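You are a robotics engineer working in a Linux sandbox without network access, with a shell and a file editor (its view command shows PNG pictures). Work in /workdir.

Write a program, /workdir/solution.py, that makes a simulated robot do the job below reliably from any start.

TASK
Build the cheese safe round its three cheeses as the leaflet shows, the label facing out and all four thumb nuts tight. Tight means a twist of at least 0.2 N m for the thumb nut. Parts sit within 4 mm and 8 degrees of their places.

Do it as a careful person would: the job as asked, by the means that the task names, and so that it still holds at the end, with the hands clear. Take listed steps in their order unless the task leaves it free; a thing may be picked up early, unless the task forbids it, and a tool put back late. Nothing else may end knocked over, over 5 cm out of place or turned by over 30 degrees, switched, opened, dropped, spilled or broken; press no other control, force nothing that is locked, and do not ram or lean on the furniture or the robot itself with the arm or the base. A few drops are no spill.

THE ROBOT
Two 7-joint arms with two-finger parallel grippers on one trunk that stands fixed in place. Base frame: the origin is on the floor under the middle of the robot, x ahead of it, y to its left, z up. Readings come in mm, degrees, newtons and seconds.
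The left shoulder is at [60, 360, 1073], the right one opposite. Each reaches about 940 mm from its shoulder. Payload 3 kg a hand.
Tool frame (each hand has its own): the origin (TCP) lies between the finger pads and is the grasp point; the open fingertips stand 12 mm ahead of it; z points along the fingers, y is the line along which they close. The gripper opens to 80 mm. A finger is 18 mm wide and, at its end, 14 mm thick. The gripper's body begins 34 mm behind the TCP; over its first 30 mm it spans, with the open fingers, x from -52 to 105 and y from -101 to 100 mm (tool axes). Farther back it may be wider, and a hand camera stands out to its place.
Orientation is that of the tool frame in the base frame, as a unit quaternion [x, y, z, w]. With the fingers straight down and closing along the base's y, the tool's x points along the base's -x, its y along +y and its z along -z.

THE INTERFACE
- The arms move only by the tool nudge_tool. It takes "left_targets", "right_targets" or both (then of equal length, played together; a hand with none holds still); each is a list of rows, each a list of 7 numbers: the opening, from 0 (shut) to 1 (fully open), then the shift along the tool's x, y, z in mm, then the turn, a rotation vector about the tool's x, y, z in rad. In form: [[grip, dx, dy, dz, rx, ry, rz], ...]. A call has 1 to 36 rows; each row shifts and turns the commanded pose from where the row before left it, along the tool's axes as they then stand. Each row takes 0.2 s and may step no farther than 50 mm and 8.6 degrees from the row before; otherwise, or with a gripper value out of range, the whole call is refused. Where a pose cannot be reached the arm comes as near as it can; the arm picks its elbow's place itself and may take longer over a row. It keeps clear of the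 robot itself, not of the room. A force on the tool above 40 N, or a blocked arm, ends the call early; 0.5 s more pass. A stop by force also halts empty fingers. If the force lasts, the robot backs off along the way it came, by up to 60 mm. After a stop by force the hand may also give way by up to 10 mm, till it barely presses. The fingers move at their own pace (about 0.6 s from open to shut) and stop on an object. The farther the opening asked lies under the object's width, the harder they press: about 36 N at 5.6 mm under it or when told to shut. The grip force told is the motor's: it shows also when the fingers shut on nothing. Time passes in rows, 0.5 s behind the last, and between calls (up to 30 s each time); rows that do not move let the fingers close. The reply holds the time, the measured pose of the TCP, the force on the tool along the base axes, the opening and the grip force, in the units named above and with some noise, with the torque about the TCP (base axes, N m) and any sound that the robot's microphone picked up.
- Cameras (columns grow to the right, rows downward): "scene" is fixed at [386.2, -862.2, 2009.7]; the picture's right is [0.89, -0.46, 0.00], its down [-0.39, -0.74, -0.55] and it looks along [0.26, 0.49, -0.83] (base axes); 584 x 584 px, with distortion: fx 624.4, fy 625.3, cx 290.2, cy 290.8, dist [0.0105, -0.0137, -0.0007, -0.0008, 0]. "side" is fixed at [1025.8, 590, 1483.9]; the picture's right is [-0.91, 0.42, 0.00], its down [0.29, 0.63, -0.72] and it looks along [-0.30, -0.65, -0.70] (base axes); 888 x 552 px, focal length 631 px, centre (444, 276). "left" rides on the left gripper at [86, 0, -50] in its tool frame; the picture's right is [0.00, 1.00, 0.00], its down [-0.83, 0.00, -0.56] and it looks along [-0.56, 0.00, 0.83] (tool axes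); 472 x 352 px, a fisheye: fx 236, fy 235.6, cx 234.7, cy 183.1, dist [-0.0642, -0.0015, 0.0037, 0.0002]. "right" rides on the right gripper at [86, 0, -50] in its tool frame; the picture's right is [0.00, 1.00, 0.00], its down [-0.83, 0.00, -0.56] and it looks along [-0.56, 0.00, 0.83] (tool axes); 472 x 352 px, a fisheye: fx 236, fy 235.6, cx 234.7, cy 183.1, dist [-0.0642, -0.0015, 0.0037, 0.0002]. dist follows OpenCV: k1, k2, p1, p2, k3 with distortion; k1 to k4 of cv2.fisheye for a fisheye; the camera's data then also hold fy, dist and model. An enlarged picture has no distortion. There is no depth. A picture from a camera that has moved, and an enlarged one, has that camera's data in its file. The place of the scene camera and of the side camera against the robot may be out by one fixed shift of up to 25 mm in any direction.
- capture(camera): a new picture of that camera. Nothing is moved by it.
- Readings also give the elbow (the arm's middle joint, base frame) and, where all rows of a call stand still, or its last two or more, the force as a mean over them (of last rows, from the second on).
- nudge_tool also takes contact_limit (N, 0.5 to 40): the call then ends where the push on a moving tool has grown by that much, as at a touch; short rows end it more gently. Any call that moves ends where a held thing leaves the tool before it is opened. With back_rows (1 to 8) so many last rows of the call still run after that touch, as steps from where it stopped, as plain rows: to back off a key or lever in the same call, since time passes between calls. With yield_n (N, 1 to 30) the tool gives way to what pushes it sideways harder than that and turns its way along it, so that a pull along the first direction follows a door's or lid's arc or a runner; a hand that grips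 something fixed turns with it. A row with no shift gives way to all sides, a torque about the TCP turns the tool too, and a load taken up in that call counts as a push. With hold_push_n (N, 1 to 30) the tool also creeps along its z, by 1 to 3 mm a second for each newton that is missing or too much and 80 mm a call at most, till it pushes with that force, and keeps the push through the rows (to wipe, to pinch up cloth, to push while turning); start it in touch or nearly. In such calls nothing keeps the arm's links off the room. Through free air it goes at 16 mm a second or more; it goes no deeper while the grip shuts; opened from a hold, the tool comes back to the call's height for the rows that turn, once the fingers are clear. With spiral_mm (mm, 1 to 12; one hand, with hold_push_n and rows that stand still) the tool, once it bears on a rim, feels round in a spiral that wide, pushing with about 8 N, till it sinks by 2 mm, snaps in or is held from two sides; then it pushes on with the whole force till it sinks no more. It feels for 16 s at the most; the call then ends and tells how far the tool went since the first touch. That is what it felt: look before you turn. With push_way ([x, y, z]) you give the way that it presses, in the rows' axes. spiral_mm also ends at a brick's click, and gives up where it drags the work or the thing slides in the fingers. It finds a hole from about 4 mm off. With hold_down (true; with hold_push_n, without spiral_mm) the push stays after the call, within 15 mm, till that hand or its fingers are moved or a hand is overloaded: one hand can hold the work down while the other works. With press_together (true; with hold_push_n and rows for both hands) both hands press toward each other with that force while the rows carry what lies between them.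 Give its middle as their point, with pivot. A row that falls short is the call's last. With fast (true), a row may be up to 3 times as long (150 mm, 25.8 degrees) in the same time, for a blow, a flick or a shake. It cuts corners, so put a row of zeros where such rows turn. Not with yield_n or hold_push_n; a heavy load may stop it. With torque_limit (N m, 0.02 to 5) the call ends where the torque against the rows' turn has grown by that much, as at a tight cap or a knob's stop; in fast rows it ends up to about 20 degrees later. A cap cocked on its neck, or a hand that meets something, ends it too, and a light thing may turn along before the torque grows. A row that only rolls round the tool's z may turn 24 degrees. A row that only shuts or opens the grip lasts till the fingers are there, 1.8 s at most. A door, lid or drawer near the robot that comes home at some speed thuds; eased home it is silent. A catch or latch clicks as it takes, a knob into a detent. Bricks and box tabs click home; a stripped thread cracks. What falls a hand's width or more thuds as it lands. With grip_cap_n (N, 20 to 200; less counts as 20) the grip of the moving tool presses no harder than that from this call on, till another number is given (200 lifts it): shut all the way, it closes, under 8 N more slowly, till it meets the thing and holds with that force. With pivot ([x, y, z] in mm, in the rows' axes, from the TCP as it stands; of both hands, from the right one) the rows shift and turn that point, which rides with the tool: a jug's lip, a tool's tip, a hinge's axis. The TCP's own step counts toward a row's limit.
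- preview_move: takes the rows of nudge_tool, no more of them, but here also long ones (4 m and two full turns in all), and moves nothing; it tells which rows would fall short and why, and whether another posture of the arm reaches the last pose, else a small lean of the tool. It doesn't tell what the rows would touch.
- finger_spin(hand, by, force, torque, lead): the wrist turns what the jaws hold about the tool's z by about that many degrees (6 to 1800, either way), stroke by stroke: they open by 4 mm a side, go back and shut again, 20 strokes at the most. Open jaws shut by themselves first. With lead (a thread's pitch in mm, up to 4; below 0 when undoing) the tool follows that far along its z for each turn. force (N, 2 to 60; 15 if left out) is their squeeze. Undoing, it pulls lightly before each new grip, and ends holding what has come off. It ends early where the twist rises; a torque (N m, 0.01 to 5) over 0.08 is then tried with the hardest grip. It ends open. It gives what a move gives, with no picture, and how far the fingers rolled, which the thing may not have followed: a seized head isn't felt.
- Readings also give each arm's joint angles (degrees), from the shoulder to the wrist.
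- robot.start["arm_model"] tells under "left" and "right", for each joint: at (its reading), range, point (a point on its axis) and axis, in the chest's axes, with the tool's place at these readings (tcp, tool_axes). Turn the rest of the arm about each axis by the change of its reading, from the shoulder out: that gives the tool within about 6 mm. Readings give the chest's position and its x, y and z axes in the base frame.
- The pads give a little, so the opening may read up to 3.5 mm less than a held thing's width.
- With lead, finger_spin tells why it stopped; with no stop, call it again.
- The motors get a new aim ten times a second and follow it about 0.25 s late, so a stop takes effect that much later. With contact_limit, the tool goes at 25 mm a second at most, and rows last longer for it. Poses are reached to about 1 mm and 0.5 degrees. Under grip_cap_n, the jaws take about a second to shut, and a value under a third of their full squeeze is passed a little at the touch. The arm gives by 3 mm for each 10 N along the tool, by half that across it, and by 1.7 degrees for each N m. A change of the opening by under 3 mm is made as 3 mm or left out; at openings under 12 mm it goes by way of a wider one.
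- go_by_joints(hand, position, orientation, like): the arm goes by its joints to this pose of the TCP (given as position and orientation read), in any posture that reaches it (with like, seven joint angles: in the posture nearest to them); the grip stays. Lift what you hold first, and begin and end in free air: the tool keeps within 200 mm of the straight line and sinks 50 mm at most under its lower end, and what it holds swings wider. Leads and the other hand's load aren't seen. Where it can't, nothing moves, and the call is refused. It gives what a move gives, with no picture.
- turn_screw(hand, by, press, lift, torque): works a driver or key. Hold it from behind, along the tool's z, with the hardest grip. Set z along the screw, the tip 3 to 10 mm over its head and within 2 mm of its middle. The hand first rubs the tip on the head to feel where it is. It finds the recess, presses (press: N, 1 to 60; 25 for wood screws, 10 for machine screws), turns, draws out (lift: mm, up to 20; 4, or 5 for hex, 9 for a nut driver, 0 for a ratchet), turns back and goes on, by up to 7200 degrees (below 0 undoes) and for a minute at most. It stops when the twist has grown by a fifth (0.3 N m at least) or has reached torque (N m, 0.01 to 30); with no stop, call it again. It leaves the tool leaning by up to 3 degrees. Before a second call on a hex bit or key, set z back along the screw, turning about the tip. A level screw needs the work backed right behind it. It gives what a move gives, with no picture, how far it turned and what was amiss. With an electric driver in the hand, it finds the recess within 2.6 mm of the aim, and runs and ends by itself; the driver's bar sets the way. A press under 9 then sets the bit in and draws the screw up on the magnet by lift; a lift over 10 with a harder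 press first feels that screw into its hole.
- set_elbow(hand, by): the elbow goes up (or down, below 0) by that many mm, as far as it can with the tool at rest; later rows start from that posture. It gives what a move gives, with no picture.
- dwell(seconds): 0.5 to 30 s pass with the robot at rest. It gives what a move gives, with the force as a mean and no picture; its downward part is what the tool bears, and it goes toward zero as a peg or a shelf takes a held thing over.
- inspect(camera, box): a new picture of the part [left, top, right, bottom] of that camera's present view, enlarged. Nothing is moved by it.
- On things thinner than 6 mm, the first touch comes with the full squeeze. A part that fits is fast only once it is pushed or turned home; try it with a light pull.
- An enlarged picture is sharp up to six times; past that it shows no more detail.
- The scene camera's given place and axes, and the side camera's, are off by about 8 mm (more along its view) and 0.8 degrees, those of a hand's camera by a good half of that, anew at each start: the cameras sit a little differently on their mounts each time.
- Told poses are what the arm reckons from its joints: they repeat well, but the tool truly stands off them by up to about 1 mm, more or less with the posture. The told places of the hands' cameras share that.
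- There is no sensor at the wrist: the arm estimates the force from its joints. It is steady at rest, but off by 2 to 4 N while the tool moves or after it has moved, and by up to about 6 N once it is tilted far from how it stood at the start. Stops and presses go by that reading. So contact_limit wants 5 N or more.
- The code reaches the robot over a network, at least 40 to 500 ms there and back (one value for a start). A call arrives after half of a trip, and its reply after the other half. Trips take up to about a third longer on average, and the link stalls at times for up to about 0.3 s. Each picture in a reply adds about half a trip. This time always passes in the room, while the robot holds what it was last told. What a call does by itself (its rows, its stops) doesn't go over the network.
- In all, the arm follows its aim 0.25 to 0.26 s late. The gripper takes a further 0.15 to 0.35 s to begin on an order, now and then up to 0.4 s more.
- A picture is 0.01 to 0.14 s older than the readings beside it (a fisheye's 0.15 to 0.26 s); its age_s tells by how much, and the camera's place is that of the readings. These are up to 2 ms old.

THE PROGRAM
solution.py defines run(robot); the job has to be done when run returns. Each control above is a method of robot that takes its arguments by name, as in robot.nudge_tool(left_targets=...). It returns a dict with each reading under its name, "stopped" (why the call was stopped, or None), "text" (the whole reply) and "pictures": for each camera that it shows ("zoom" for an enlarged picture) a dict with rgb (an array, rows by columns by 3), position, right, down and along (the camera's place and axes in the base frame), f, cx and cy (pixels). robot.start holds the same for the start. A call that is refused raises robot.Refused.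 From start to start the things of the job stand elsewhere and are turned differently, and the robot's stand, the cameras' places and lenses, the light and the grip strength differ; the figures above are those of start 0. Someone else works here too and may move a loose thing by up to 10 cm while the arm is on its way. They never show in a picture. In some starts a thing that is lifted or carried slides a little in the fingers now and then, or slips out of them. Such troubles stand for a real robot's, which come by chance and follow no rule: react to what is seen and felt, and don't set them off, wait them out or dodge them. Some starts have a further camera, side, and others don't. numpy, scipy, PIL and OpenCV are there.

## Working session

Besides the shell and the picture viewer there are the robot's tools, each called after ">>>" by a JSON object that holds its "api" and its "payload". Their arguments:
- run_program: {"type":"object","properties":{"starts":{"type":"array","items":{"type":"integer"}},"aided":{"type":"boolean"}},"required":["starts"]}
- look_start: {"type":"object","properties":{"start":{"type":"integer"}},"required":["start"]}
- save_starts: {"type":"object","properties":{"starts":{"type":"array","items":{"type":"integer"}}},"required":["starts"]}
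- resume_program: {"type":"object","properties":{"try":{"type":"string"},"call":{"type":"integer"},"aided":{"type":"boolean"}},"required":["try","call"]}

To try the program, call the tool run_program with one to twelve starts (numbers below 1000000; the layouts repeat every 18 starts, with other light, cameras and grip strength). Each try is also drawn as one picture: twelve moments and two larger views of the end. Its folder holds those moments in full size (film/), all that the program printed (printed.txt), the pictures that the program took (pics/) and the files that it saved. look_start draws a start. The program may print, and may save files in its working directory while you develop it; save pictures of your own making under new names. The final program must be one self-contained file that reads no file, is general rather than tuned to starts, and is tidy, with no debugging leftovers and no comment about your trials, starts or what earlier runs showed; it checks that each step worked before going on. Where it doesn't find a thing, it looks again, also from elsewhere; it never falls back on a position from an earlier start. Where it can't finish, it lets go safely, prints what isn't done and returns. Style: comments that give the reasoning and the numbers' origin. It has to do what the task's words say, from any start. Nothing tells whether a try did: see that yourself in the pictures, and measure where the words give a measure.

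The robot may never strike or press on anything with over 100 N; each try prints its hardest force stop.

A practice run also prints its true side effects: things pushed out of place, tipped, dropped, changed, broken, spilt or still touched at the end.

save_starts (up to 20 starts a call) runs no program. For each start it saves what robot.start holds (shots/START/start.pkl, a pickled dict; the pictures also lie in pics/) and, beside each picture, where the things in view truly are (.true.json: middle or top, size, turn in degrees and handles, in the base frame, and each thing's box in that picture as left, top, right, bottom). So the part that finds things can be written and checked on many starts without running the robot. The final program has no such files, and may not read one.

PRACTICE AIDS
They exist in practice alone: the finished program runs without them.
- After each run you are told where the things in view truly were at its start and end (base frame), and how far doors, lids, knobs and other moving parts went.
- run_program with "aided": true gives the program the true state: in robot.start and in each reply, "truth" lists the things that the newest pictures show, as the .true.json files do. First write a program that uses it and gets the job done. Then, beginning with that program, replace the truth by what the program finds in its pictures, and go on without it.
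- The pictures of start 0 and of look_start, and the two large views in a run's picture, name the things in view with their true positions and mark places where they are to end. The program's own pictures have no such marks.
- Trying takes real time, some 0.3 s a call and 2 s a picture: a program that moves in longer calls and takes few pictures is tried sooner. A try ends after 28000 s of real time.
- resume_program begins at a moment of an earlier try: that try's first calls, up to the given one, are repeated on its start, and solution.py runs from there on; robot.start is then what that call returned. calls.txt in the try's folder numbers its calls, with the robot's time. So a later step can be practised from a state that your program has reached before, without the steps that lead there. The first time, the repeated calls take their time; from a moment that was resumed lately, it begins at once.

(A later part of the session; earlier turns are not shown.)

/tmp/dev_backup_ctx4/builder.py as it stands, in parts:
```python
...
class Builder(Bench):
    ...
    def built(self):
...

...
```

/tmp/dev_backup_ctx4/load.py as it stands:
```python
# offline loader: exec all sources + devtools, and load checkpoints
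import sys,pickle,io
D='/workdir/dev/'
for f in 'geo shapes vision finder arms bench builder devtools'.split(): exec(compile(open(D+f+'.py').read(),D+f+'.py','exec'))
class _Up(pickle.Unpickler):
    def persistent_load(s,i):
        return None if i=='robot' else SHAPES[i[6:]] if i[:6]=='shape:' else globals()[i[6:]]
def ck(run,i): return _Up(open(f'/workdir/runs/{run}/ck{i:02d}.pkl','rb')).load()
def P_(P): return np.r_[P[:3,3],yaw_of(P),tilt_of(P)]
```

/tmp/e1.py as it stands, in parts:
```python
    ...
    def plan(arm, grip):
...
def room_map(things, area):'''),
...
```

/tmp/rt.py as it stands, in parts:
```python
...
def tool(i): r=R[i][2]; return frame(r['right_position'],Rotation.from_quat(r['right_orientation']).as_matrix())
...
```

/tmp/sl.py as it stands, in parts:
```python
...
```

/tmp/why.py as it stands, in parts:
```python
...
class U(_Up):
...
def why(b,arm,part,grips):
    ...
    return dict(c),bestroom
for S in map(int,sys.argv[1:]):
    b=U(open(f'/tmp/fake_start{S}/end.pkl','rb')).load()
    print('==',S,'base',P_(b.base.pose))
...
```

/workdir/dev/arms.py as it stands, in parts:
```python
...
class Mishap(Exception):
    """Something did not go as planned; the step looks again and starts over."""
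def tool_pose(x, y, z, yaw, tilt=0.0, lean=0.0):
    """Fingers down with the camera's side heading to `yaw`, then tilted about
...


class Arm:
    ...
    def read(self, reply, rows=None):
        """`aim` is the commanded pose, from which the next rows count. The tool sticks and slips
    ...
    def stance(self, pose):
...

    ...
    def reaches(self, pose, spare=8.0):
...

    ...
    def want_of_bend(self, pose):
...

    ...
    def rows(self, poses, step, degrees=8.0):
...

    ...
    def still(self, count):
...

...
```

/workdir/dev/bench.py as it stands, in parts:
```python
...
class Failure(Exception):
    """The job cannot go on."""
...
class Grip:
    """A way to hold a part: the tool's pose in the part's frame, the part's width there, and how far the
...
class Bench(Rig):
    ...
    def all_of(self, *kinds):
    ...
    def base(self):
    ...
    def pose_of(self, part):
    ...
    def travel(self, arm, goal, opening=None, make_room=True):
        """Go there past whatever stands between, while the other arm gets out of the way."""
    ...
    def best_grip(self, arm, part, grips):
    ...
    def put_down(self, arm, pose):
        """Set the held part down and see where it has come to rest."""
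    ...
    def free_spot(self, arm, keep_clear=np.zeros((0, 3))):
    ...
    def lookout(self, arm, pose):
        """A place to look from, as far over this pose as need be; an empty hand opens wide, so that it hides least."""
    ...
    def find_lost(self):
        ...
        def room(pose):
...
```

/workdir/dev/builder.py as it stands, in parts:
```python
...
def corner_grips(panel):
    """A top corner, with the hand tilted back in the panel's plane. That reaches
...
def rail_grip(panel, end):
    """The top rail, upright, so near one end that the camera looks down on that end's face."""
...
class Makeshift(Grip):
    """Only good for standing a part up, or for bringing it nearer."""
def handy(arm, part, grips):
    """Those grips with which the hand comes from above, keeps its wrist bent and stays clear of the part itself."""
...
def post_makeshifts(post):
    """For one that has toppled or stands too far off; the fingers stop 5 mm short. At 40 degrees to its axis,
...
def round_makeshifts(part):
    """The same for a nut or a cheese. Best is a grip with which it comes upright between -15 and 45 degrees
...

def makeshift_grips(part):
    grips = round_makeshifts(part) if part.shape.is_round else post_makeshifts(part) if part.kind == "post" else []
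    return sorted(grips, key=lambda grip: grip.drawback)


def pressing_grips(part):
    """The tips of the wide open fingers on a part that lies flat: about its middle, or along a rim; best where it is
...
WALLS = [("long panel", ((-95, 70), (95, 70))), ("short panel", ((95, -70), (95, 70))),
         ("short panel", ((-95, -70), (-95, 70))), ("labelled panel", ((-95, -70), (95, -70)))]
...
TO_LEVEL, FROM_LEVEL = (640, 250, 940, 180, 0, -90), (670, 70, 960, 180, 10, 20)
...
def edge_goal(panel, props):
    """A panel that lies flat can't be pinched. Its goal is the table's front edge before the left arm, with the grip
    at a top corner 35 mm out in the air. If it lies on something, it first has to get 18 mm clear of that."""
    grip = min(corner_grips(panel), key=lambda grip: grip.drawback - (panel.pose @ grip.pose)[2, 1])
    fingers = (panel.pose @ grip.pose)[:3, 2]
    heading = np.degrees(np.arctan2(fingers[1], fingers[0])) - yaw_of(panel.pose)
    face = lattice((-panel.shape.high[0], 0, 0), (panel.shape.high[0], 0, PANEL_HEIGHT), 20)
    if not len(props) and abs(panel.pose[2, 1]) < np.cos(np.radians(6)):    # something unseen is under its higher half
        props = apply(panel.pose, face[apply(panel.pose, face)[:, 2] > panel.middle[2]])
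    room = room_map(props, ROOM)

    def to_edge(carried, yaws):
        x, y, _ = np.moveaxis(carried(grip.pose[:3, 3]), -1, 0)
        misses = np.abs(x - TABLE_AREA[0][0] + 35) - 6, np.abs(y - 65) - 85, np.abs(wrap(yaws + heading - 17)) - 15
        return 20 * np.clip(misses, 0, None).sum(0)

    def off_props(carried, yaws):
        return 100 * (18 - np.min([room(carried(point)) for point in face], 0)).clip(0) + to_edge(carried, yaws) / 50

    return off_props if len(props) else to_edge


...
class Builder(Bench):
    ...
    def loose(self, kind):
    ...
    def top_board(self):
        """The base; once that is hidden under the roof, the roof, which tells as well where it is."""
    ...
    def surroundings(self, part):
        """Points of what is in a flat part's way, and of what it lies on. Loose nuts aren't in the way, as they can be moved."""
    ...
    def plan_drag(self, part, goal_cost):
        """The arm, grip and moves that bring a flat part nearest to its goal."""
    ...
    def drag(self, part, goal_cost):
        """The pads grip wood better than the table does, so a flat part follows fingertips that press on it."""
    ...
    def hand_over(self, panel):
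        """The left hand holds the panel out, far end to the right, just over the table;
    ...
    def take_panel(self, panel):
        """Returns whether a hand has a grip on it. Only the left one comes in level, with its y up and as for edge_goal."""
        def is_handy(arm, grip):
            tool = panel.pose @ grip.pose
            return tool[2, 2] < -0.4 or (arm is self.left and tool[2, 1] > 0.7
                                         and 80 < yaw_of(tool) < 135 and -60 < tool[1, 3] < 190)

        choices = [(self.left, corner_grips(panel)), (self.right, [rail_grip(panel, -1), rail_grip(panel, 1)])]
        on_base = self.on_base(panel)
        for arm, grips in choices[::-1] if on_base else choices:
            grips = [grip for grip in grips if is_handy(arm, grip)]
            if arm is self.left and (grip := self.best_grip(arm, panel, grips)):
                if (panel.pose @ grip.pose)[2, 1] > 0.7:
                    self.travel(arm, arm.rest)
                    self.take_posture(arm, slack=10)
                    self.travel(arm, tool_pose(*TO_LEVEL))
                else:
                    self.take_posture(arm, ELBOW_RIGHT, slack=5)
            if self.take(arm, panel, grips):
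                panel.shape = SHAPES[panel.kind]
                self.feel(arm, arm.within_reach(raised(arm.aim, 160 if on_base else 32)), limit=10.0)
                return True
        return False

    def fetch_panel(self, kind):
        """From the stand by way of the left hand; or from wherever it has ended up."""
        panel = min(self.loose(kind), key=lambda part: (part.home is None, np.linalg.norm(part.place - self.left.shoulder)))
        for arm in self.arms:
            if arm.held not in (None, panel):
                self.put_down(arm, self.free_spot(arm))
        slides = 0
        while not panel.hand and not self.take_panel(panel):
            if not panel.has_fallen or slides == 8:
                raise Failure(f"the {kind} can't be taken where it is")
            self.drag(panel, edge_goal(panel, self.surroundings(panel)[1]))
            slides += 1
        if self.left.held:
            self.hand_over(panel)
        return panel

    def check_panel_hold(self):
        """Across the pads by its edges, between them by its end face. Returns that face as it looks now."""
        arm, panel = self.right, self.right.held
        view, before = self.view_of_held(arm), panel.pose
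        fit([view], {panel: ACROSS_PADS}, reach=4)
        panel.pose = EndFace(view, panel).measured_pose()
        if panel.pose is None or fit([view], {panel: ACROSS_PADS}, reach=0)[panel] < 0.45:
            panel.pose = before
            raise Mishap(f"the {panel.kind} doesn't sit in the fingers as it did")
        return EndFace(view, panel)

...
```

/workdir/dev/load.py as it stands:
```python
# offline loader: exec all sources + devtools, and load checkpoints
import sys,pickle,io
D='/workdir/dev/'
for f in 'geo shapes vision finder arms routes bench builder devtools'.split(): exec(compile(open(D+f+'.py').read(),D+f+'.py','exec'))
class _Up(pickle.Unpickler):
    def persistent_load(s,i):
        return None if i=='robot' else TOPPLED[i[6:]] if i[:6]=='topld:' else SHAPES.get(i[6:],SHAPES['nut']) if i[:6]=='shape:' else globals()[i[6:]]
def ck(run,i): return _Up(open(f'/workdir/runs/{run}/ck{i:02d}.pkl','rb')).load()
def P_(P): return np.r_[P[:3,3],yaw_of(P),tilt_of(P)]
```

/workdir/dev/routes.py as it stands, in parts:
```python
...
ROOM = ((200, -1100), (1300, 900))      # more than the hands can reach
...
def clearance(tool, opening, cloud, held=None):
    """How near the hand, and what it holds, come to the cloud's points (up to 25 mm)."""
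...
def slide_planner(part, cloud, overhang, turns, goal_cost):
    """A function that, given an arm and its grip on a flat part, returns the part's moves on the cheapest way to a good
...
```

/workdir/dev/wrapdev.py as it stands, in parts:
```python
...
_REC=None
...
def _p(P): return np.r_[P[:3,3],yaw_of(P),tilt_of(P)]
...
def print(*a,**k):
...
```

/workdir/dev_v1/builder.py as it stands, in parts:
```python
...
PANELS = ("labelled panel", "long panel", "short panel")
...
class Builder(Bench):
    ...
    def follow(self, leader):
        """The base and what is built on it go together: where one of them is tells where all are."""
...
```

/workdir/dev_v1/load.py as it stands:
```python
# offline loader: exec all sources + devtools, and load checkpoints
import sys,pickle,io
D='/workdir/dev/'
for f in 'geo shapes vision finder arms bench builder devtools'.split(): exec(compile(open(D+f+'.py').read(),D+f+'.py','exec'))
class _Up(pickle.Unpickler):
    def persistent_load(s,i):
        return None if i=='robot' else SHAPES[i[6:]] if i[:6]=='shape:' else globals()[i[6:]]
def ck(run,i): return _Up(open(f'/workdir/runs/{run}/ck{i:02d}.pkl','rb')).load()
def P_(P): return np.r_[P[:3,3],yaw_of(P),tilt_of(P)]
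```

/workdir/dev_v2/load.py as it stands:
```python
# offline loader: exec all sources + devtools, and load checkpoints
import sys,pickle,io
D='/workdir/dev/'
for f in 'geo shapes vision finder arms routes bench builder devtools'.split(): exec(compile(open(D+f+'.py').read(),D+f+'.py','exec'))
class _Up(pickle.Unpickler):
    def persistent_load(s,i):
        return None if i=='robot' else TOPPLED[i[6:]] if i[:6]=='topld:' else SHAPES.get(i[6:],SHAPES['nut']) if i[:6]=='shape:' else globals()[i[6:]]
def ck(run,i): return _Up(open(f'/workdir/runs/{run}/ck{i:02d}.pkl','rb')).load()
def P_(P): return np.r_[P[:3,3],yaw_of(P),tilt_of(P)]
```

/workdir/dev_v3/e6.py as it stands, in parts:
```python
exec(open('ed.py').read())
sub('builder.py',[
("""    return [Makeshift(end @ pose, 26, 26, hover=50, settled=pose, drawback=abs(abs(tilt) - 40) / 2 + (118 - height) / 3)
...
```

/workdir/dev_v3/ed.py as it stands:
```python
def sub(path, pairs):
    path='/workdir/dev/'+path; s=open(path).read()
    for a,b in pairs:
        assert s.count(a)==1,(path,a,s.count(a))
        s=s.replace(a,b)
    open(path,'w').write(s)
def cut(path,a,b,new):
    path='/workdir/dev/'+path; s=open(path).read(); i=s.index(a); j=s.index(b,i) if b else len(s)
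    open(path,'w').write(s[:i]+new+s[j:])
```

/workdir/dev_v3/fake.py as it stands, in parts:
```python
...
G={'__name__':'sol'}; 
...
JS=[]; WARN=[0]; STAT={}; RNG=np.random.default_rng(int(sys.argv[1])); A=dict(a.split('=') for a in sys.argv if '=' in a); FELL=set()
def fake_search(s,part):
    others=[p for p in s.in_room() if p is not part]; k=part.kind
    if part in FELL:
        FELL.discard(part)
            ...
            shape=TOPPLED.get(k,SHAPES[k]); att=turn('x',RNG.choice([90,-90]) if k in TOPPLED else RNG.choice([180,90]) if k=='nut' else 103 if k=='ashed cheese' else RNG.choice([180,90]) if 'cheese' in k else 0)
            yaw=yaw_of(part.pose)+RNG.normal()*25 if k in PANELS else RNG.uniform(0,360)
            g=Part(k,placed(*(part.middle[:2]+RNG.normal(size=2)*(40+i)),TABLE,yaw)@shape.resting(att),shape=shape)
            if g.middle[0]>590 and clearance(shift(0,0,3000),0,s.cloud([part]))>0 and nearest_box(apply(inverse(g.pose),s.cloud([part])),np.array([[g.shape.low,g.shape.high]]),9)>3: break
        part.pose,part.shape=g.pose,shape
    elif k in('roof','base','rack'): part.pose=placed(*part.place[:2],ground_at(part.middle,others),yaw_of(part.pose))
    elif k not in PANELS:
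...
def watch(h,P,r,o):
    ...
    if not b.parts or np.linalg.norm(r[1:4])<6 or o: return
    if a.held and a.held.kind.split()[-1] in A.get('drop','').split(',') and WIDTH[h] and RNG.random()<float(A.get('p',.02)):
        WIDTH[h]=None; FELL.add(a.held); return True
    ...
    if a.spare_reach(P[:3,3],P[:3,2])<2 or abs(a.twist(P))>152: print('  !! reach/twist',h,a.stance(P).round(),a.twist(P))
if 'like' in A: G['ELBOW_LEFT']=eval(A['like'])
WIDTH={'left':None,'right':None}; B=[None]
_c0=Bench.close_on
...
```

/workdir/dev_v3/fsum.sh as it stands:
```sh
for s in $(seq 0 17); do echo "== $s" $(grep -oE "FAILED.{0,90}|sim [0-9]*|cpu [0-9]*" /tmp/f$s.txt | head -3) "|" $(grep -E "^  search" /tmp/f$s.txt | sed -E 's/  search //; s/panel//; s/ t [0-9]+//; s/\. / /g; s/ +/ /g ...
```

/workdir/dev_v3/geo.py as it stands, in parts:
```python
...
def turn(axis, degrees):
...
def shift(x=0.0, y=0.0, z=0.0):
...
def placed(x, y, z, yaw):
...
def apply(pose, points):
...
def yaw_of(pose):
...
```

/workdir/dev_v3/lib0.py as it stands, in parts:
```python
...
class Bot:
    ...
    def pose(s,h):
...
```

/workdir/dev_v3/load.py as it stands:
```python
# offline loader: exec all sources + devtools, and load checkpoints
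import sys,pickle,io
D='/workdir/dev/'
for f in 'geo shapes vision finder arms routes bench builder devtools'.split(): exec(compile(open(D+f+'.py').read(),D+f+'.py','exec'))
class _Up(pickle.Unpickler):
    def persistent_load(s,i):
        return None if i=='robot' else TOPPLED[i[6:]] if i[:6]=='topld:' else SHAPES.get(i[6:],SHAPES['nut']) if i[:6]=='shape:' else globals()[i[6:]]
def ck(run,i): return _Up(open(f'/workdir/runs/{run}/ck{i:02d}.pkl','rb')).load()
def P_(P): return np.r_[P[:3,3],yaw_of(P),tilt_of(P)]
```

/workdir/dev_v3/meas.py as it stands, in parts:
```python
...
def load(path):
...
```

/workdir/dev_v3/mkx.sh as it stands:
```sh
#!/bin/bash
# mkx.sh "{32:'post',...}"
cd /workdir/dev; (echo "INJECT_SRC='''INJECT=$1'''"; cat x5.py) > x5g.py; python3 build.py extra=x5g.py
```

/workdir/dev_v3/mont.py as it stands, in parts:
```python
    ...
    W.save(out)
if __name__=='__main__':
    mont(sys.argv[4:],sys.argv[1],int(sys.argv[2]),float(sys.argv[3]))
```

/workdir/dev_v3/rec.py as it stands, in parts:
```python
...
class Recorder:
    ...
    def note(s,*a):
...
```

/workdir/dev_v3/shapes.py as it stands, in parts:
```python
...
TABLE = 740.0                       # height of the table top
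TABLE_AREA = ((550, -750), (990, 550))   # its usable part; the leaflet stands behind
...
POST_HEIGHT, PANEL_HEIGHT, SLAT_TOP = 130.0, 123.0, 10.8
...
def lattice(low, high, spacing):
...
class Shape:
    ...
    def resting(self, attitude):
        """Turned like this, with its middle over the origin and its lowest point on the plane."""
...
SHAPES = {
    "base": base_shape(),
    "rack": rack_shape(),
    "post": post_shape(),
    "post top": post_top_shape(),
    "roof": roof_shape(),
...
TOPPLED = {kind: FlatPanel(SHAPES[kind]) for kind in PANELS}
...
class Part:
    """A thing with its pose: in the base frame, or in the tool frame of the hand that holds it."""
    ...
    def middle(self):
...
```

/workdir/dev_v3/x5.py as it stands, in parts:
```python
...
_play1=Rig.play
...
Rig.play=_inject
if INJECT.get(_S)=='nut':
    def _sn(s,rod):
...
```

```bash
cd /workdir; python3 /tmp/sl.py 014 016 017 018 | grep -i panel | cut -c1-170; echo; python3 /tmp/sl.py 014 016 017 018 | wc -l; grep -l "===== 15" runs/01[4678]_start*/log.txt | wc -l; grep -c "===== 1[2-5] " runs/01[4678]_start*/log.txt | awk -F: '{s+=$2} END {print s}'
```

```text
016:18 13 short panel l [669, 193, 879, 190, -35, 1]  -> short panel s68 middle [702 148 743] yaw 1 tilt 90 
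016:18 14 short panel r [657, -302, 939, 185, 0, 0]  -> short panel s59 middle [ 744 -427 821] yaw 90 tilt 0 
017:30 12 long panel r [763, -253, 885, 270, 0, 0]  -> long panel s68 middle [ 802 -148 743] yaw 90 tilt 90 
017:31 12 long panel r [788, -494, 966, 269, 0, 0]  -> long panel s75 middle [ 790 -481 801] yaw 90 tilt 0 
018:42 12 long panel l [729, -46, 775, 90, 0, 0]  -> nut s98 middle [736 10 749] yaw 3 tilt 0 
018:48 14 short panel r [683, -310, 1011, 174, 0, 0]  -> short panel s53 middle [ 713 -304 805] yaw -1 tilt 3 

48
10
56
```

```bash
cd /workdir; cat > /tmp/lean.py <<'E'
exec(open('/workdir/dev/load.py').read())
b=ck('017_start31',12); cloud0=b.cloud(); arm=b.right
print(P_(b.base.pose))
for kind,rods in WALLS:
  panel=b.all_of(kind)[0]
  for aside,along in ((45,0),(45,12),(45,-12),(30,0),(65,0)):
    wall=b.wall(rods); mid=apply(b.base.pose,(*np.mean(rods,0),0)); out=mid-b.base.place; out/=np.linalg.norm(out)
    yaw=np.degrees(np.arctan2(out[1],out[0]))-90     # panel y = outward
    lean=np.degrees(np.arcsin((aside-16)/123))
    panel.pose=placed(*(mid+aside*out),yaw)@shift(along)@turn('x',lean)
    cloud=b.cloud([panel]); res=[]
    for end,x,tilt,depth in product((-1,1),range(-60,61,10),(0,15,30,-15,-30),(8,4)):
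        if abs(x)>panel.shape.high[0]-12: continue
        g=Grip(tool_pose(end*x,0,PANEL_HEIGHT-depth,90-90*end,tilt),6,20); tool=panel.pose@g.pose
        if not arm.reaches(tool) or arm.want_of_bend(tool)>=20: continue
        res.append((round(min(clearance(tool@shift(z=-k),g.opening,cloud) for k in (0,22,45)),1),end,x,tilt,depth))
    res.sort(reverse=True)
    print(kind,rods,aside,along,'lean %.0f'%lean,'std',[round(clearance(panel.pose@rail_grip(panel,e).pose,19,cloud),1) for e in(-1,1)],len([r for r in res if r[0]>1.5]),[tuple(map(float,r)) for r in res[:3]])
E
python3 /tmp/lean.py | sed 's/\.0//g'
```

```text
[ 672.18 -453.67  739.72  -913    0.  ]
long panel ((-95, 70), (95, 70)) 45 0 lean 14 std [np.float64(-0.9), np.float64(-0.9)] 74 [(24.7, 1, 30, 30, 4), (24.7, -1, 30, 30, 4), (21.2, 1, 30, 30, 8)]
long panel ((-95, 70), (95, 70)) 45 12 lean 14 std [np.float64(-0.9), np.float64(-0.9)] 68 [(25, -1, 40, 30, 4), (23.7, 1, 20, 30, 4), (22.2, -1, 40, 30, 8)]
long panel ((-95, 70), (95, 70)) 45 -12 lean 14 std [np.float64(-0.9), np.float64(-0.9)] 68 [(25, 1, 40, 30, 4), (23.7, -1, 20, 30, 4), (22.2, 1, 40, 30, 8)]
long panel ((-95, 70), (95, 70)) 30 0 lean 7 std [np.float64(4.1), np.float64(4.1)] 92 [(25, 1, 30, 30, 4), (25, -1, 30, 30, 4), (24.3, 1, 30, 30, 8)]
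long panel ((-95, 70), (95, 70)) 65 0 lean 23 std [np.float64(-2.5), np.float64(-2.5)] 50 [(14.3, 1, 20, 30, 4), (14.3, -1, 20, 30, 4), (13.2, 1, 30, 30, 4)]
short panel ((95, -70), (95, 70)) 45 0 lean 14 std [np.float64(-0.9), np.float64(-0.9)] 14 [(13.4, 1, 30, 15, 4), (10.8, 1, 30, 15, 8), (9.9, 1, 20, 15, 4)]
short panel ((95, -70), (95, 70)) 45 12 lean 14 std [np.float64(-0.9), np.float64(-0.9)] 12 [(11.6, 1, 10, 15, 4), (11.5, 1, 20, 15, 4), (10.4, 1, 10, 15, 8)]
short panel ((95, -70), (95, 70)) 45 -12 lean 14 std [np.float64(-0.9), np.float64(-0.9)] 14 [(15.2, 1, 40, 15, 4), (11.4, 1, 40, 15, 8), (8.2, 1, 30, 15, 4)]
short panel ((95, -70), (95, 70)) 30 0 lean 7 std [np.float64(4.1), np.float64(4.1)] 20 [(15.3, 1, 30, 15, 4), (14, 1, 30, 15, 8), (12, 1, 20, 15, 4)]
short panel ((95, -70), (95, 70)) 65 0 lean 23 std [np.float64(-2.5), np.float64(-2.5)] 8 [(8.4, 1, 30, 15, 4), (7.9, 1, 20, 15, 4), (6.9, 1, 20, 15, 8)]
short panel ((-95, -70), (-95, 70)) 45 0 lean 14 std [np.float64(-0.9), np.float64(-0.9)] 24 [(13.9, -1, 30, 15, 4), (13.4, 1, 30, 15, 4), (10.8, 1, 30, 15, 8)]
short panel ((-95, -70), (-95, 70)) 45 12 lean 14 std [np.float64(-0.9), np.float64(-0.9)] 23 [(15.2, -1, 40, 15, 4), (11.6, 1, 10, 15, 4), (11.5, 1, 20, 15, 4)]
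short panel ((-95, -70), (-95, 70)) 45 -12 lean 14 std [np.float64(-0.9), np.float64(-0.9)] 22 [(15.2, 1, 40, 15, 4), (12, -1, 20, 15, 4), (11.7, -1, 10, 15, 4)]
short panel ((-95, -70), (-95, 70)) 30 0 lean 7 std [np.float64(4.1), np.float64(4.1)] 36 [(15.4, -1, 30, 15, 4), (15.3, 1, 30, 15, 4), (14.5, -1, 30, 15, 8)]
short panel ((-95, -70), (-95, 70)) 65 0 lean 23 std [np.float64(-2.5), np.float64(-2.5)] 14 [(8.4, 1, 30, 15, 4), (8.4, -1, 30, 15, 4), (7.9, 1, 20, 15, 4)]
labelled panel ((-95, -70), (95, -70)) 45 0 lean 14 std [np.float64(-0.9), np.float64(-0.9)] 74 [(24.7, 1, 30, 30, 4), (24.7, -1, 30, 30, 4), (21.2, 1, 30, 30, 8)]
labelled panel ((-95, -70), (95, -70)) 45 12 lean 14 std [np.float64(-0.9), np.float64(-0.9)] 68 [(25, -1, 40, 30, 4), (23.7, 1, 20, 30, 4), (22.2, -1, 40, 30, 8)]
labelled panel ((-95, -70), (95, -70)) 45 -12 lean 14 std [np.float64(-0.9), np.float64(-0.9)] 70 [(25, 1, 40, 30, 4), (23.7, -1, 20, 30, 4), (22.2, 1, 40, 30, 8)]
labelled panel ((-95, -70), (95, -70)) 30 0 lean 7 std [np.float64(4.1), np.float64(4.1)] 93 [(25, 1, 30, 30, 4), (25, -1, 30, 30, 4), (24.3, 1, 30, 30, 8)]
labelled panel ((-95, -70), (95, -70)) 65 0 lean 23 std [np.float64(-2.5), np.float64(-2.5)] 48 [(15.2, -1, 20, 30, 4), (14.3, 1, 20, 30, 4), (13.2, 1, 30, 30, 4)]
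```

```bash
cd /workdir; cat > /tmp/e2.py <<'E'
exec(open('/workdir/dev/ed.py').read())
sub('builder.py',[
('''def makeshift_grips(part):
    grips = round_makeshifts(part) if part.shape.is_round else post_makeshifts(part) if part.kind == "post" else []
''','''def rail_makeshifts():
    """For a panel that leans on the posts: tilted, so that the camera passes over the rod."""
    return [Makeshift(tool_pose(end * along, 0, PANEL_HEIGHT - 8, 90 - 90 * end, tilt), 6, 22, drawback=tilt / 5)
            for end, along, tilt in product((-1, 1), (10, 20, 30, 40), (15, 30))]


def makeshift_grips(part):
    grips = round_makeshifts(part) if part.shape.is_round else post_makeshifts(part) if part.kind == "post" else []
'''),
('''        choices = [(self.left, corner_grips(panel)), (self.right, [rail_grip(panel, -1), rail_grip(panel, 1)])]
        on_base = self.on_base(panel)
        for arm, grips in choices[::-1] if on_base else choices:
''','''        on_base = self.on_base(panel)
        for arm, grips in ((self.right, [rail_grip(panel, -1), rail_grip(panel, 1)]), (self.left, corner_grips(panel)),
                           (self.right, handy(self.right, panel, rail_makeshifts()))):
'''),
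('self.travel(arm, tool_pose(*TO_LEVEL))','self.travel(arm, self.lookout(arm, tool_pose(*TO_LEVEL)))'),
])
cut('builder.py','    def fetch_panel','    def check_panel_hold','''    def fetch_panel(self, kind):
        """Into the right hand: from the stand by way of the left one, or from wherever it has ended up."""
        panel = min(self.loose(kind), key=lambda part: (part.home is None, np.linalg.norm(part.place - self.left.shoulder)))
        for _ in range(10):
            for arm in self.arms:
                if arm.held and (arm.held is not panel or isinstance(arm.grip, Makeshift)):
                    self.put_down(arm, self.free_spot(arm))
            if self.left.held:
                self.hand_over(panel)
            if self.right.held:
                return panel
            if not self.take_panel(panel):
                if not panel.has_fallen:
                    break
                self.drag(panel, edge_goal(panel, self.surroundings(panel)[1]))
        raise Failure(f"the {kind} can't be taken where it is")

''')
E
python3 /tmp/e2.py; python3 dev/build.py
cat > /tmp/t31.py <<'E'
exec(open('/workdir/dev/load.py').read())
run,step=sys.argv[1],int(sys.argv[2]); b=ck(run,step)
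for a in b.arms: a.misses=[]
print('base',P_(b.base.pose),'roof',P_(b.all_of('roof')[0].pose))
for spec in sys.argv[3:]:
    k,x,y,yaw=spec.split(','); kind={'l':'long panel','s':'short panel'}[k]
    panel=b.all_of(kind)[0]; keep=panel.pose; panel.shape=TOPPLED[kind]
    panel.pose=placed(float(x),float(y),TABLE,float(yaw))@panel.shape.resting(turn('x',-90)); out=spec+': '
    for i in range(6):
        props=b.surroundings(panel)[1]; g=edge_goal(panel,props); c=g(partial(apply,panel.pose),yaw_of(panel.pose))
        if c<1: out+='OK'; break
        t=time.time()
        try: arm,grip,moves=b.plan_drag(panel,g)
        except Failure as e: out+='FAIL %.0fs'%(time.time()-t); break
        panel.pose=moves[-1]@panel.pose
        out+='%s%s t%.0f n%d (%.0f %.0f %.0f) %.0fs; '%('P'*bool(len(props)),arm.name[0],grip.drawback,len(moves),*panel.middle[:2],yaw_of(panel.pose),time.time()-t)
    print(out,flush=True); panel.pose=keep; panel.shape=SHAPES[kind]
E
python3 /tmp/t31.py 017_start31 12 l,852,-450,90 l,852,-490,75 l,860,-400,-105 l,880,-530,90 l,870,-450,-60 s,855,-432,-149 s,867,-386,45 s,850,-330,0 s,672,-250,0 s,690,-245,170 l,900,-450,90 > /tmp/a.txt & python3 /tmp/t31.py 018_start48 13 l,852,-450,90 s,672,-250,0 s,690,-245,170 s,640,-200,20 s,700,-190,100 s,850,-560,90 s,830,-600,30 l,640,-180,90 > /tmp/b.txt; wait; cat /tmp/a.txt /tmp/b.txt
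```

```text
base [ 672.18 -453.67  739.72  -91.03    0.  ] roof [ 679.29 -690.71  739.73  179.95    0.07]
l,852,-450,90: r t0 n58 (612 20 150) 4s; Pr t0 n14 (612 150 170) 13s; l t0 n2 (602 150 160) 10s; OK
l,852,-490,75: FAIL 1s
l,860,-400,-105: r t0 n53 (600 20 165) 4s; Pr t0 n14 (610 150 165) 8s; l t0 n2 (600 150 165) 11s; OK
l,880,-530,90: r t0 n16 (890 -380 110) 1s; r t0 n51 (620 20 170) 2s; Pl t0 n14 (590 150 170) 9s; l t0 n2 (600 150 160) 13s; OK
l,870,-450,-60: r t0 n10 (890 -400 0) 2s; r t0 n4 (890 -430 0) 2s; r t0 n4 (890 -400 0) 2s; r t0 n4 (890 -430 0) 2s; r t0 n4 (890 -400 0) 2s; r t0 n4 (890 -430 0) 2s; 
s,855,-432,-149: r t0 n56 (585 18 151) 2s; Pl t0 n14 (585 148 121) 8s; l t0 n3 (585 128 141) 7s; Pl t0 n3 (585 148 121) 7s; l t0 n3 (585 128 141) 8s; Pl t0 n3 (585 148 121) 8s; 
s,867,-386,45: FAIL 1s
s,850,-330,0: r t0 n44 (590 20 160) 1s; Pl t0 n14 (580 150 130) 7s; r t0 n3 (580 160 150) 8s; OK
s,672,-250,0: Pr t0 n8 (742 -210 0) 4s; r t0 n32 (592 30 140) 6s; Pl t0 n13 (582 150 120) 10s; l t0 n3 (582 130 140) 6s; Pl t0 n3 (582 150 120) 8s; l t0 n3 (582 130 140) 6s; 
s,690,-245,170: Pr t0 n7 (750 -205 170) 5s; r t0 n32 (590 15 150) 4s; Pl t0 n15 (580 155 170) 8s; l t0 n2 (580 155 160) 8s; OK
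l,900,-450,90: r t0 n51 (660 20 130) 1s; Pr t0 n9 (740 20 120) 17s; r t0 n14 (610 30 140) 17s; Pr t0 n13 (610 150 170) 13s; l t0 n2 (600 150 160) 11s; OK
base [ 683.19 -454.61  740.43  -98.18    0.  ] roof [ 679.96 -689.9   739.54 -179.73    0.07]
l,852,-450,90: FAIL 1s
s,672,-250,0: Pr t0 n7 (732 -230 0) 6s; r t0 n35 (582 10 130) 6s; FAIL 5s
s,690,-245,170: Pr t0 n6 (740 -215 170) 3s; r t0 n28 (640 15 140) 4s; Pl t0 n17 (640 145 120) 5s; Pl t0 n9 (630 225 100) 4s; l t0 n8 (590 175 160) 4s; Pr t0 n6 (590 225 180) 7s; 
s,640,-200,20: Pl t0 n11 (740 -120 90) 7s; r t0 n22 (600 10 110) 4s; Pr t0 n14 (640 140 20) 6s; Pr t0 n14 (620 30 90) 7s; Pl t0 n12 (630 140 90) 8s; Pl t0 n9 (630 220 90) 7s; 
s,700,-190,100: Pr t0 n5 (740 -160 90) 9s; r t0 n28 (580 10 130) 4s; FAIL 6s
s,850,-560,90: FAIL 1s
s,830,-600,30: FAIL 1s
l,640,-180,90: Pl t0 n11 (740 -90 90) 14s; r t0 n21 (610 30 150) 11s; Pl t0 n13 (590 140 180) 13s; Pl t0 n9 (590 220 180) 11s; l t0 n6 (600 170 160) 11s; Pl t0 n6 (590 220 180) 11s; 
```

```bash
cd /workdir; cat > /tmp/t32.py <<'E'
exec(open('/workdir/dev/load.py').read())
import copy
def trial(b,kind,pose,verbose=True):
    panel=b.all_of(kind)[0]; keep=panel.pose,list(b.parts); panel.shape=TOPPLED[kind]; panel.pose=pose; out='%s (%.0f %.0f %.0f): '%(kind[0],*panel.middle[:2],yaw_of(pose)); ok=False; t=time.time()
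    for i in range(6):
        props=b.surroundings(panel)[1]; g=edge_goal(panel,props); c=g(partial(apply,panel.pose),yaw_of(panel.pose))
        if c<1: out+='OK'; ok=True; break
        try: arm,grip,moves=b.plan_drag(panel,g)
        except Failure as e: out+='FAIL'; break
        swept=np.vstack([apply(m@panel.pose,lattice(panel.shape.low,panel.shape.high,12)) for m in moves]); room=room_map(swept,ROOM)
        n=len(b.parts); b.parts=[p for p in b.parts if p.kind!='nut' or room(p.place)>=30]
        panel.pose=moves[-1]@panel.pose
        out+='%s%s t%.0f n%d N%d (%.0f %.0f %.0f); '%('P'*bool(len(props)),arm.name[0],grip.drawback,len(moves),n-len(b.parts),*panel.middle[:2],yaw_of(panel.pose))
    if verbose: print(out,'%.0fs'%(time.time()-t),flush=True)
    panel.pose,b.parts=keep; panel.shape=SHAPES[kind]; return ok
if __name__=='__main__':
  rng=np.random.default_rng(int(sys.argv[1])); w=int(sys.argv[2]); oks=[]
  for run in sys.argv[3:]:
    b=ck(run,12+w); kind,rods=WALLS[w]
    for a in b.arms: a.misses=[]
    print(run,P_(b.base.pose))
    mid=apply(b.base.pose,(*np.mean(rods,0),0)); out=mid-b.base.place; out/=np.linalg.norm(out); yaw=np.degrees(np.arctan2(out[1],out[0]))-90
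    for i in range(5):
        pose=placed(*(mid+(45+64+abs(rng.normal())*20)*out),yaw)@shift(rng.normal()*20)@turn('z',rng.normal()*10)@TOPPLED[kind].resting(turn('x',-90))
        oks.append(trial(b,kind,pose))
  print(np.mean(oks))
E
python3 /tmp/t32.py 1 0 017_start31 018_start48 016_start20 017_start27 > /tmp/a.txt & python3 /tmp/t32.py 1 2 018_start48 016_start20 > /tmp/b.txt;  python3 /tmp/t32.py 1 1 018_start48 016_start20 >> /tmp/b.txt; wait; cat /tmp/a.txt /tmp/b.txt
```

```text
017_start31 [ 672.18 -453.67  739.72  -91.03    0.  ]
l (858 -473 -88): r t0 n59 N4 (608 17 162); OK 2s
l (877 -475 -87): r t0 n60 N4 (607 15 163); OK 2s
l (862 -469 -87): r t0 n60 N4 (602 11 163); OK 3s
l (857 -458 -86): r t0 n58 N4 (607 12 164); OK 3s
l (866 -454 -96): r t0 n58 N4 (606 16 164); OK 3s
018_start48 [ 682.82 -454.84  739.72  -98.19    0.  ]
l (872 -483 -101): r t0 n49 N1 (732 -83 109); r t0 n16 N3 (612 27 149); OK 15s
l (876 -477 -98): r t0 n49 N1 (726 -77 102); l t0 n15 N3 (606 23 152); OK 14s
l (862 -507 -88): r t0 n7 N0 (872 -467 -118); r t0 n45 N1 (732 -87 112); r t0 n19 N3 (612 33 142); OK 15s
l (919 -451 -100): FAIL 1s
l (868 -486 -96): r t0 n50 N1 (728 -86 104); r t0 n20 N3 (608 24 154); OK 15s
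016_start20 [ 678.82 -430.84  740.26  -94.67    0.  ]
l (901 -427 -98): r t0 n58 N4 (611 63 152); OK 2s
l (897 -462 -88): r t0 n67 N4 (597 48 162); OK 2s
l (870 -413 -93): r t0 n56 N4 (610 67 147); OK 5s
l (861 -421 -102): r t0 n66 N4 (601 59 158); OK 2s
l (860 -427 -96): r t0 n61 N4 (610 73 144); OK 2s
017_start27 [ 664.98 -462.08  740.33  -89.62    0.  ]
l (846 -462 -95): r t0 n64 N4 (596 88 165); OK 4s
l (856 -479 -86): r t0 n66 N4 (586 31 94); r t0 n6 N0 (606 21 144); OK 18s
l (860 -475 -95): r t0 n60 N4 (610 15 145); OK 3s
l (861 -439 -80): r t0 n63 N4 (581 41 100); r t0 n5 N0 (601 31 140); OK 16s
l (844 -436 -93): r t0 n61 N4 (604 114 167); l t0 n2 N0 (594 114 167); l t0 n2 N0 (604 114 167); l t0 n2 N0 (594 114 167); l t0 n2 N0 (604 114 167); l t0 n2 N0 (594 114 167);  71s
0.9
018_start48 [ 682.99 -454.67  740.25  -98.27    0.  ]
s (730 -248 -5): r t20 n36 N3 (590 2 125); l t0 n2 N0 (590 12 135); r t0 n3 N0 (590 22 155); l t20 n2 N0 (590 12 155); l t0 n4 N0 (590 22 135); r t0 n3 N0 (590 22 155);  40s
s (734 -230 -4): r t0 n34 N3 (584 10 126); l t0 n2 N0 (584 20 136); r t0 n2 N0 (594 20 146); l t0 n2 N0 (584 20 136); r t0 n2 N0 (594 20 146); l t0 n2 N0 (584 20 136);  40s
s (725 -244 -5): r t0 n55 N4 (595 156 145); l t0 n2 N0 (585 156 145); OK 11s
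s (714 -247 -3): r t0 n58 N4 (594 163 147); l t0 n2 N0 (584 163 147); OK 15s
s (711 -238 -13): Pr t0 n4 N0 (741 -208 -3); r t0 n31 N3 (581 12 127); l t0 n2 N0 (581 22 137); r t0 n6 N0 (581 22 167); OK 27s
016_start20 [ 677.93 -431.31  740.67  -94.52    0.  ]
s (696 -216 -7): Pr t0 n5 N0 (736 -176 -7); r t0 n34 N4 (586 74 143); OK 12s
s (690 -212 -4): Pr t0 n6 N0 (740 -162 -4); r t0 n32 N4 (580 48 166); OK 13s
s (720 -224 6): r t0 n38 N4 (590 76 146); OK 4s
s (661 -171 -6): Pl t0 n10 N1 (751 -81 4); r t0 n24 N3 (591 79 144); OK 16s
s (699 -220 -2): Pr t0 n6 N0 (739 -170 -2); r t0 n33 N4 (589 70 138); OK 10s
0.8
018_start48 [ 683.19 -454.61  740.43  -98.18    0.  ]
s (637 -661 175): FAIL 3s
s (633 -680 176): FAIL 4s
s (641 -666 175): FAIL 3s
s (653 -662 177): FAIL 3s
s (655 -672 167): FAIL 3s
016_start20 [ 678.22 -431.09  740.49  -94.51    0.  ]
s (660 -646 173): FAIL 2s
s (666 -650 176): FAIL 2s
s (636 -638 -174): FAIL 2s
s (696 -691 174): FAIL 3s
s (657 -643 178): FAIL 2s
0.0
```

```bash
cd /workdir; cat > /tmp/e3.py <<'E'
exec(open('/workdir/dev/ed.py').read())
sub('builder.py',[('at a top corner 35 mm out in the air','at a top corner 30 mm out in the air'),('np.abs(x - TABLE_AREA[0][0] + 35) - 6','np.abs(x - TABLE_AREA[0][0] + 30) - 6')])
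sub('fake.py',[
("and WIDTH[h] and RNG.random()<float(A.get('p',.02)):","and WIDTH[h] and DROPS.count(a.held)<int(A.get('n',1)) and RNG.random()<float(A.get('p',.02)):\n        DROPS.append(a.held)"),
("JS=[];","DROPS=[]; JS=[];"),
("""            yaw=yaw_of(part.pose)+RNG.normal()*25 if k in PANELS else RNG.uniform(0,360)
            g=Part(k,placed(*(part.middle[:2]+RNG.normal(size=2)*(40+i)),TABLE,yaw)@shape.resting(att),shape=shape)
""","""            yaw=yaw_of(part.pose)+RNG.normal()*15 if k in PANELS else RNG.uniform(0,360)
            off=(turn('z',yaw)@att)[:2,2]*62+RNG.normal(size=2)*(20+i) if k in PANELS else RNG.normal(size=2)*(40+i)
            g=Part(k,placed(*(part.middle[:2]+off),TABLE,yaw)@shape.resting(att),shape=shape)
"""),
("    elif k in('roof','base','rack'): part.pose","    elif k=='base' or part.seat is not None: pass\n    elif k in('roof','base','rack'): part.pose"),
("if 'like' in A: G['ELBOW_LEFT']=eval(A['like'])\n",""),
])
sub('x5.py',[
("""       'drag':""","""       'lean':({},['roof']+_NU),'lean2':({},['roof']+_NU),'base':({'panel':(1,)},[]),
       'drag':"""),
("if INJECT.get(_S)=='nut':","""if INJECT.get(_S) in('lean','lean2'):
    _cp0=Builder.check_panel_hold
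    def _cp(s):
        arm=s.right; p=arm.held; w=len([q for q in s.built() if q.kind in PANELS]); sg=({0:1,1:1,2:-1} if INJECT[_S]=='lean' else {0:-1,2:1,3:0}).get(w)
        if sg is not None and w not in _DONE:
            _DONE.add(w); inward=s.base.place-s.pose_of(p)[:3,3]; way=np.sign(arm.aim[:3,1]@inward)
            _REC.note('INJECT lean',p.kind,sg)
            _play1(s,{arm:arm.rows([arm.aim@turn('x',4*sg*way)],20)}); arm.opening=30.; _play1(s,{arm:arm.still(3)})
            raise Mishap('the held thing left the tool (injected)')
        return _cp0(s)
    Builder.check_panel_hold=_cp
if INJECT.get(_S)=='base':
    _co0=Builder.carry_out
    def _co(s,step):
        n=len(s.built())
        if n in(2,8,11,13) and n not in _DONE:
            _DONE.add(n); _REC.note('INJECT base belief',_p(s.base.pose)); s.base.pose=shift(25,-20)@s.base.pose@turn('z',5); s.follow(s.base)
            s.lost.append(s.top_board()); s.find_lost(); _REC.note('INJECT base found',_p(s.base.pose))
        _co0(s,step)
    Builder.carry_out=_co
if INJECT.get(_S) in('nut','base'):"""),
])
E
python3 /tmp/e3.py; python3 dev/build.py; (timeout 570 bash dev/fakeall.sh 0 clear drop=panel p=0.01 >/dev/null); bash dev/fsum.sh 3 3
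```

```text
== 0 sim 1281 cpu 32 | short [708 145 743.] yaw -21 tilt 90;short [588 145 743.] yaw 139 tilt 90;labelled [ 761 -240 743.] yaw -93 tilt 90;
== 1 sim 1199 cpu 32 | long [754 -50 743.] yaw -66 tilt 90;long [604 70 743.] yaw 164 tilt 90;
== 2 sim 1184 cpu 26 | short [711 275 743.] yaw -40 tilt 90;short [591 175 743.] yaw 160 tilt 90;short [684 304 743.] yaw -58 tilt 90;
== 3 sim 1105 cpu 21 | short [706 244 743.] yaw 7 tilt 90;short [586 134 743.] yaw 137 tilt 90;
== 4 sim 1334 cpu 33 | short [ 770 -244 743.] yaw -104 tilt 90;short [590 66 743.] yaw 156 tilt 90;short [ 804 -194 743.] yaw -104 tilt 90;
== 5 FAILED short panel Failure('the short panel can be neither taken nor slid where it is') sim 570 cpu 20 | long [ 803 -150 743.] yaw -106 tilt 90;long [613 60 743.] yaw 164 tilt 90;short [ 912 -742 743.] yaw -151 tilt 90;
== 6 sim 1082 cpu 15 |
== 7 sim 1107 cpu 29 | long [736 386 743.] yaw 4 tilt 90;long [606 176 743.] yaw 164 tilt 90;
== 8 sim 1067 cpu 20 |
== 9 FAILED short panel Failure('the short panel can be neither taken nor slid where it is') sim 517 cpu 18 | long [759 356 743.] yaw 9 tilt 90;long [609 166 743.] yaw 159 tilt 90;short [ 856 -369 743.] yaw -109 tilt 90;
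== 10 sim 1059 cpu 13 |
== 11 sim 1041 cpu 18 |
== 12 sim 1293 cpu 31 | short [746 -60 743.] yaw -79 tilt 90;short [586 30 743.] yaw 161 tilt 90;short [610 59 743.] yaw -23 tilt 90;
!! close right None 2.3 23.0 [655.  75. 775. 330.  -0.   0.] labelled panel
!! close right nut 2.3 15.0 [655.  75. 770. 330.  -0.   0.] labelled panel
== 13 sim 1382 cpu 35 | long [ 873 -329 743.] yaw -92 tilt 90;long [613 21 743.] yaw 158 tilt 90;short [ 856 -150 743.] yaw -114 tilt 90;
== 14 FAILED short panel Failure('the short panel can be neither taken nor slid where it is') sim 407 cpu 8 | short [898 -49 743.] yaw 23 tilt 90;
== 15 sim 1190 cpu 24 | labelled [ 845 -220 743.] yaw -73 tilt 90;labelled [615 70 743.] yaw -33 tilt 90;
== 16 FAILED labelled panel Failure('the labelled panel can be neither taken nor slid where it is') sim 694 cpu 29 | short [598 174 743.] yaw -74 tilt 90;short [598 144 743.] yaw -44 tilt 90;short [655 152 743.] yaw -22 tilt 90;
== 17 FAILED short panel Failure('the short panel can be neither taken nor slid where it is') sim 508 cpu 22 | long [683 313 743.] yaw -33 tilt 90;long [603 183 743.] yaw -13 tilt 90;short [ 928 -379 743.] yaw -151 tilt 90;
```

```bash
cd /workdir; cat > /tmp/why2.py <<'E'
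exec(open('/tmp/why.py').read().split('for S in map')[0])
for S in map(int,sys.argv[1:]):
    b=U(open(f'/tmp/fake_start{S}/end.pkl','rb')).load()
    print('==',S,'base',P_(b.base.pose))
    for part in b.parts:
        if part.seat is None and part.has_fallen and not part.hand:
            print(part.kind,part.middle.round(),round(yaw_of(part.pose)), 'props',len(b.surroundings(part)[1]))
            g=edge_goal(part,b.surroundings(part)[1]); plan=slide_planner(part,b.surroundings(part)[0],75,np.arange(-180,181,10),g)
            print(' now',g(partial(apply,part.pose),yaw_of(part.pose)))
            for grips,arm in product(pressing_grips(part),b.arms):
                w=why(b,arm,part,grips)[0]
                if w.get('reach',0)==len(grips): continue
                res=[]
                for gr in handy(arm,part,grips):
                    if b.best_grip(arm,part,[gr]):
                        m=plan(arm,gr); e=m and m[-1]@part.pose
                        res.append((round(gr.drawback),m and len(m),m and round(g(partial(apply,e),yaw_of(e)))))
                print('  ',arm.name,arm.stance(part.pose@grips[0].pose).round()[[0,1,3]],w,res)
E
python3 /tmp/why2.py 14 9 16 17; grep -E "^  search" /tmp/f16.txt
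```

```text
== 14 base [ 670. -463.  740.  -92.    0.]
short panel [898. -49. 743.] 23 props 0
 now 9594.978441890384
   right [850. -70. 203.] {'reach': 4, 'room:labelled panel': 2, 'table': 1} []
   right [850. -70. 383.] {'reach': 4, 'room:labelled panel': 3} []
== 9 base [ 670. -459.  740.  -93.    0.]
short panel [ 856. -369.  743.] -109 props 0
 now 17184.308592067588
   right [ 856. -369.  251.] {'reach': 4, 'room:post': 1, 'room:long panel': 1, 'table': 1} []
   right [ 904. -386.  341.] {'reach': 4, 'room:base': 3} []
   right [ 904. -386.  161.] {'reach': 4, 'room:base': 2, 'own': 1} []
   right [ 873. -320.  251.] {'reach': 5, 'room:long panel': 1, 'own': 1} []
   right [ 807. -352.  161.] {'room:post': 3, 'reach': 3, 'bend': 1} []
   right [ 807. -352.  341.] {'room:post': 3, 'reach': 3, 'bend': 1} []
   right [ 839. -418.  251.] {'room:post': 1, 'reach': 3, 'room:long panel': 1, 'room:base': 1, 'table': 1} []
== 16 base [ 674. -439.  740.  -89.    0.]
labelled panel [ 959. -362.  743.] -101 props 0
 now 19763.017995908624
   right [ 908. -353.  169.] {'reach': 5, 'room:base': 1, 'table': 1} []
   right [ 908. -353.  349.] {'reach': 5, 'room:base': 2} []
   right [ 914. -322.  169.] {'reach': 5, 'room:base': 1, 'table': 1} []
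   right [ 914. -322.  349.] {'reach': 5, 'room:base': 2} []
   right [ 903. -383.  169.] {'reach': 4, 'room:base': 2, 'table': 1} []
   right [ 903. -383.  349.] {'reach': 4, 'room:base': 3} []
== 17 base [ 667. -456.  740.  -92.    0.]
short panel [ 928. -379.  743.] -151 props 0
 now 16357.931081588524
   right [ 928. -379.  209.] {'reach': 6, 'table': 1} []
   right [ 882. -404.  209.] {'reach': 4, 'room:base': 1, 'room:long panel': 1, 'table': 1} []
  search short panel [598. 174. 743.] yaw -74 tilt 90 t 409
  search short panel [598. 144. 743.] yaw -44 tilt 90 t 445
  search short panel [655. 152. 743.] yaw -22 tilt 90 t 542
  search short panel [595. 152. 743.] yaw -32 tilt 90 t 577
  search labelled panel [ 959. -362.  743.] yaw -101 tilt 90 t 689
```

```bash
cd /workdir; head -1 dev/x5g.py; cat > /tmp/e4.py <<'E'
exec(open('/workdir/dev/ed.py').read())
sub('x5.py',[("'lean':({}","'short':({},[]),'lean':({}"),("in('nut','base'):","in('nut','base','short'):")])
E
python3 /tmp/e4.py; bash dev/mkx.sh "{38:'pa',39:'pb',40:'pa',41:'pb',42:'pa',43:'pb',44:'base',50:'lean',51:'lean2',49:'short',29:'short',30:'short'}"; cd dev; (python3 fake.py 50 clear | tail -22 | cut -c1-200) & (python3 fake.py 44 clear | tail -12 | cut -c1-200); wait
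```

```text
INJECT_SRC='''INJECT={38:'pa',39:'pb',40:'pa',41:'pb',42:'pa',43:'pb',44:'cheese',45:'cheese',46:'nut',47:'drag'}'''

FAILED long panel Failure("the long panel can't be taken where it is")

sim 526.2999999999995 moves 256 pics 77 cpu 13.836416482925415
RANGE left [-13, 7, -99, 65, -19, 19, -104] [114, 90, 21, 123, 125, 93, 43]
RANGE right [-27, -4, -24, 49, -32, 26, -179] [36, 64, 24, 137, 18, 80, 13]
{'roof': [378.0, 0.0, 0.0], 'rack': [688.0, 349.0, 227.0], 'cheese': [1479.0, 1131.0, 650.0], 'post': [4075.0, 2003.0, 1653.0], 'panel': [1369.0, 152.0, 101.0]}
 Traceback (most recent call last):
  File "solution.py", line 2870, in run
    b.carry_out(step)
    ~~~~~~~~~~~^^^^^^
  File "solution.py", line 2060, in carry_out
    step()
    ~~~~^^
  File "solution.py", line 2597, in set_panel
    arm, panel = self.right, self.fetch_panel(kind)
                             ~~~~~~~~~~~~~~~~^^^^^^
  File "solution.py", line 2540, in fetch_panel
    raise Failure(f"the {kind} can't be taken where it is")
sol.Failure: the long panel can't be taken where it is

[360 512] 
    ~~~~~~~~~~^^^^^^^^^^^^^^^^^^^^^^
  File "solution.py", line 2289, in fetch
    self.drag(flat[0], reach_goal(self.right, grips, self.cloud(flat)))
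    ~~~~~~~~~^^^^^^^^^^^^^^^^^^^^^^^^^^^^^^^^^^^^^^^^^^^^^^^^^^^^^^^^^^
  File "solution.py", line 2236, in drag
    arm, grip, moves = self.plan_drag(part, goal_cost)
                       ~~~~~~~~~~~~~~^^^^^^^^^^^^^^^^^
  File "solution.py", line 2231, in plan_drag
    raise Failure(f"the {part.kind} can be neither taken nor slid where it is")
sol.Failure: the roof can be neither taken nor slid where it is

[451 769] 
```

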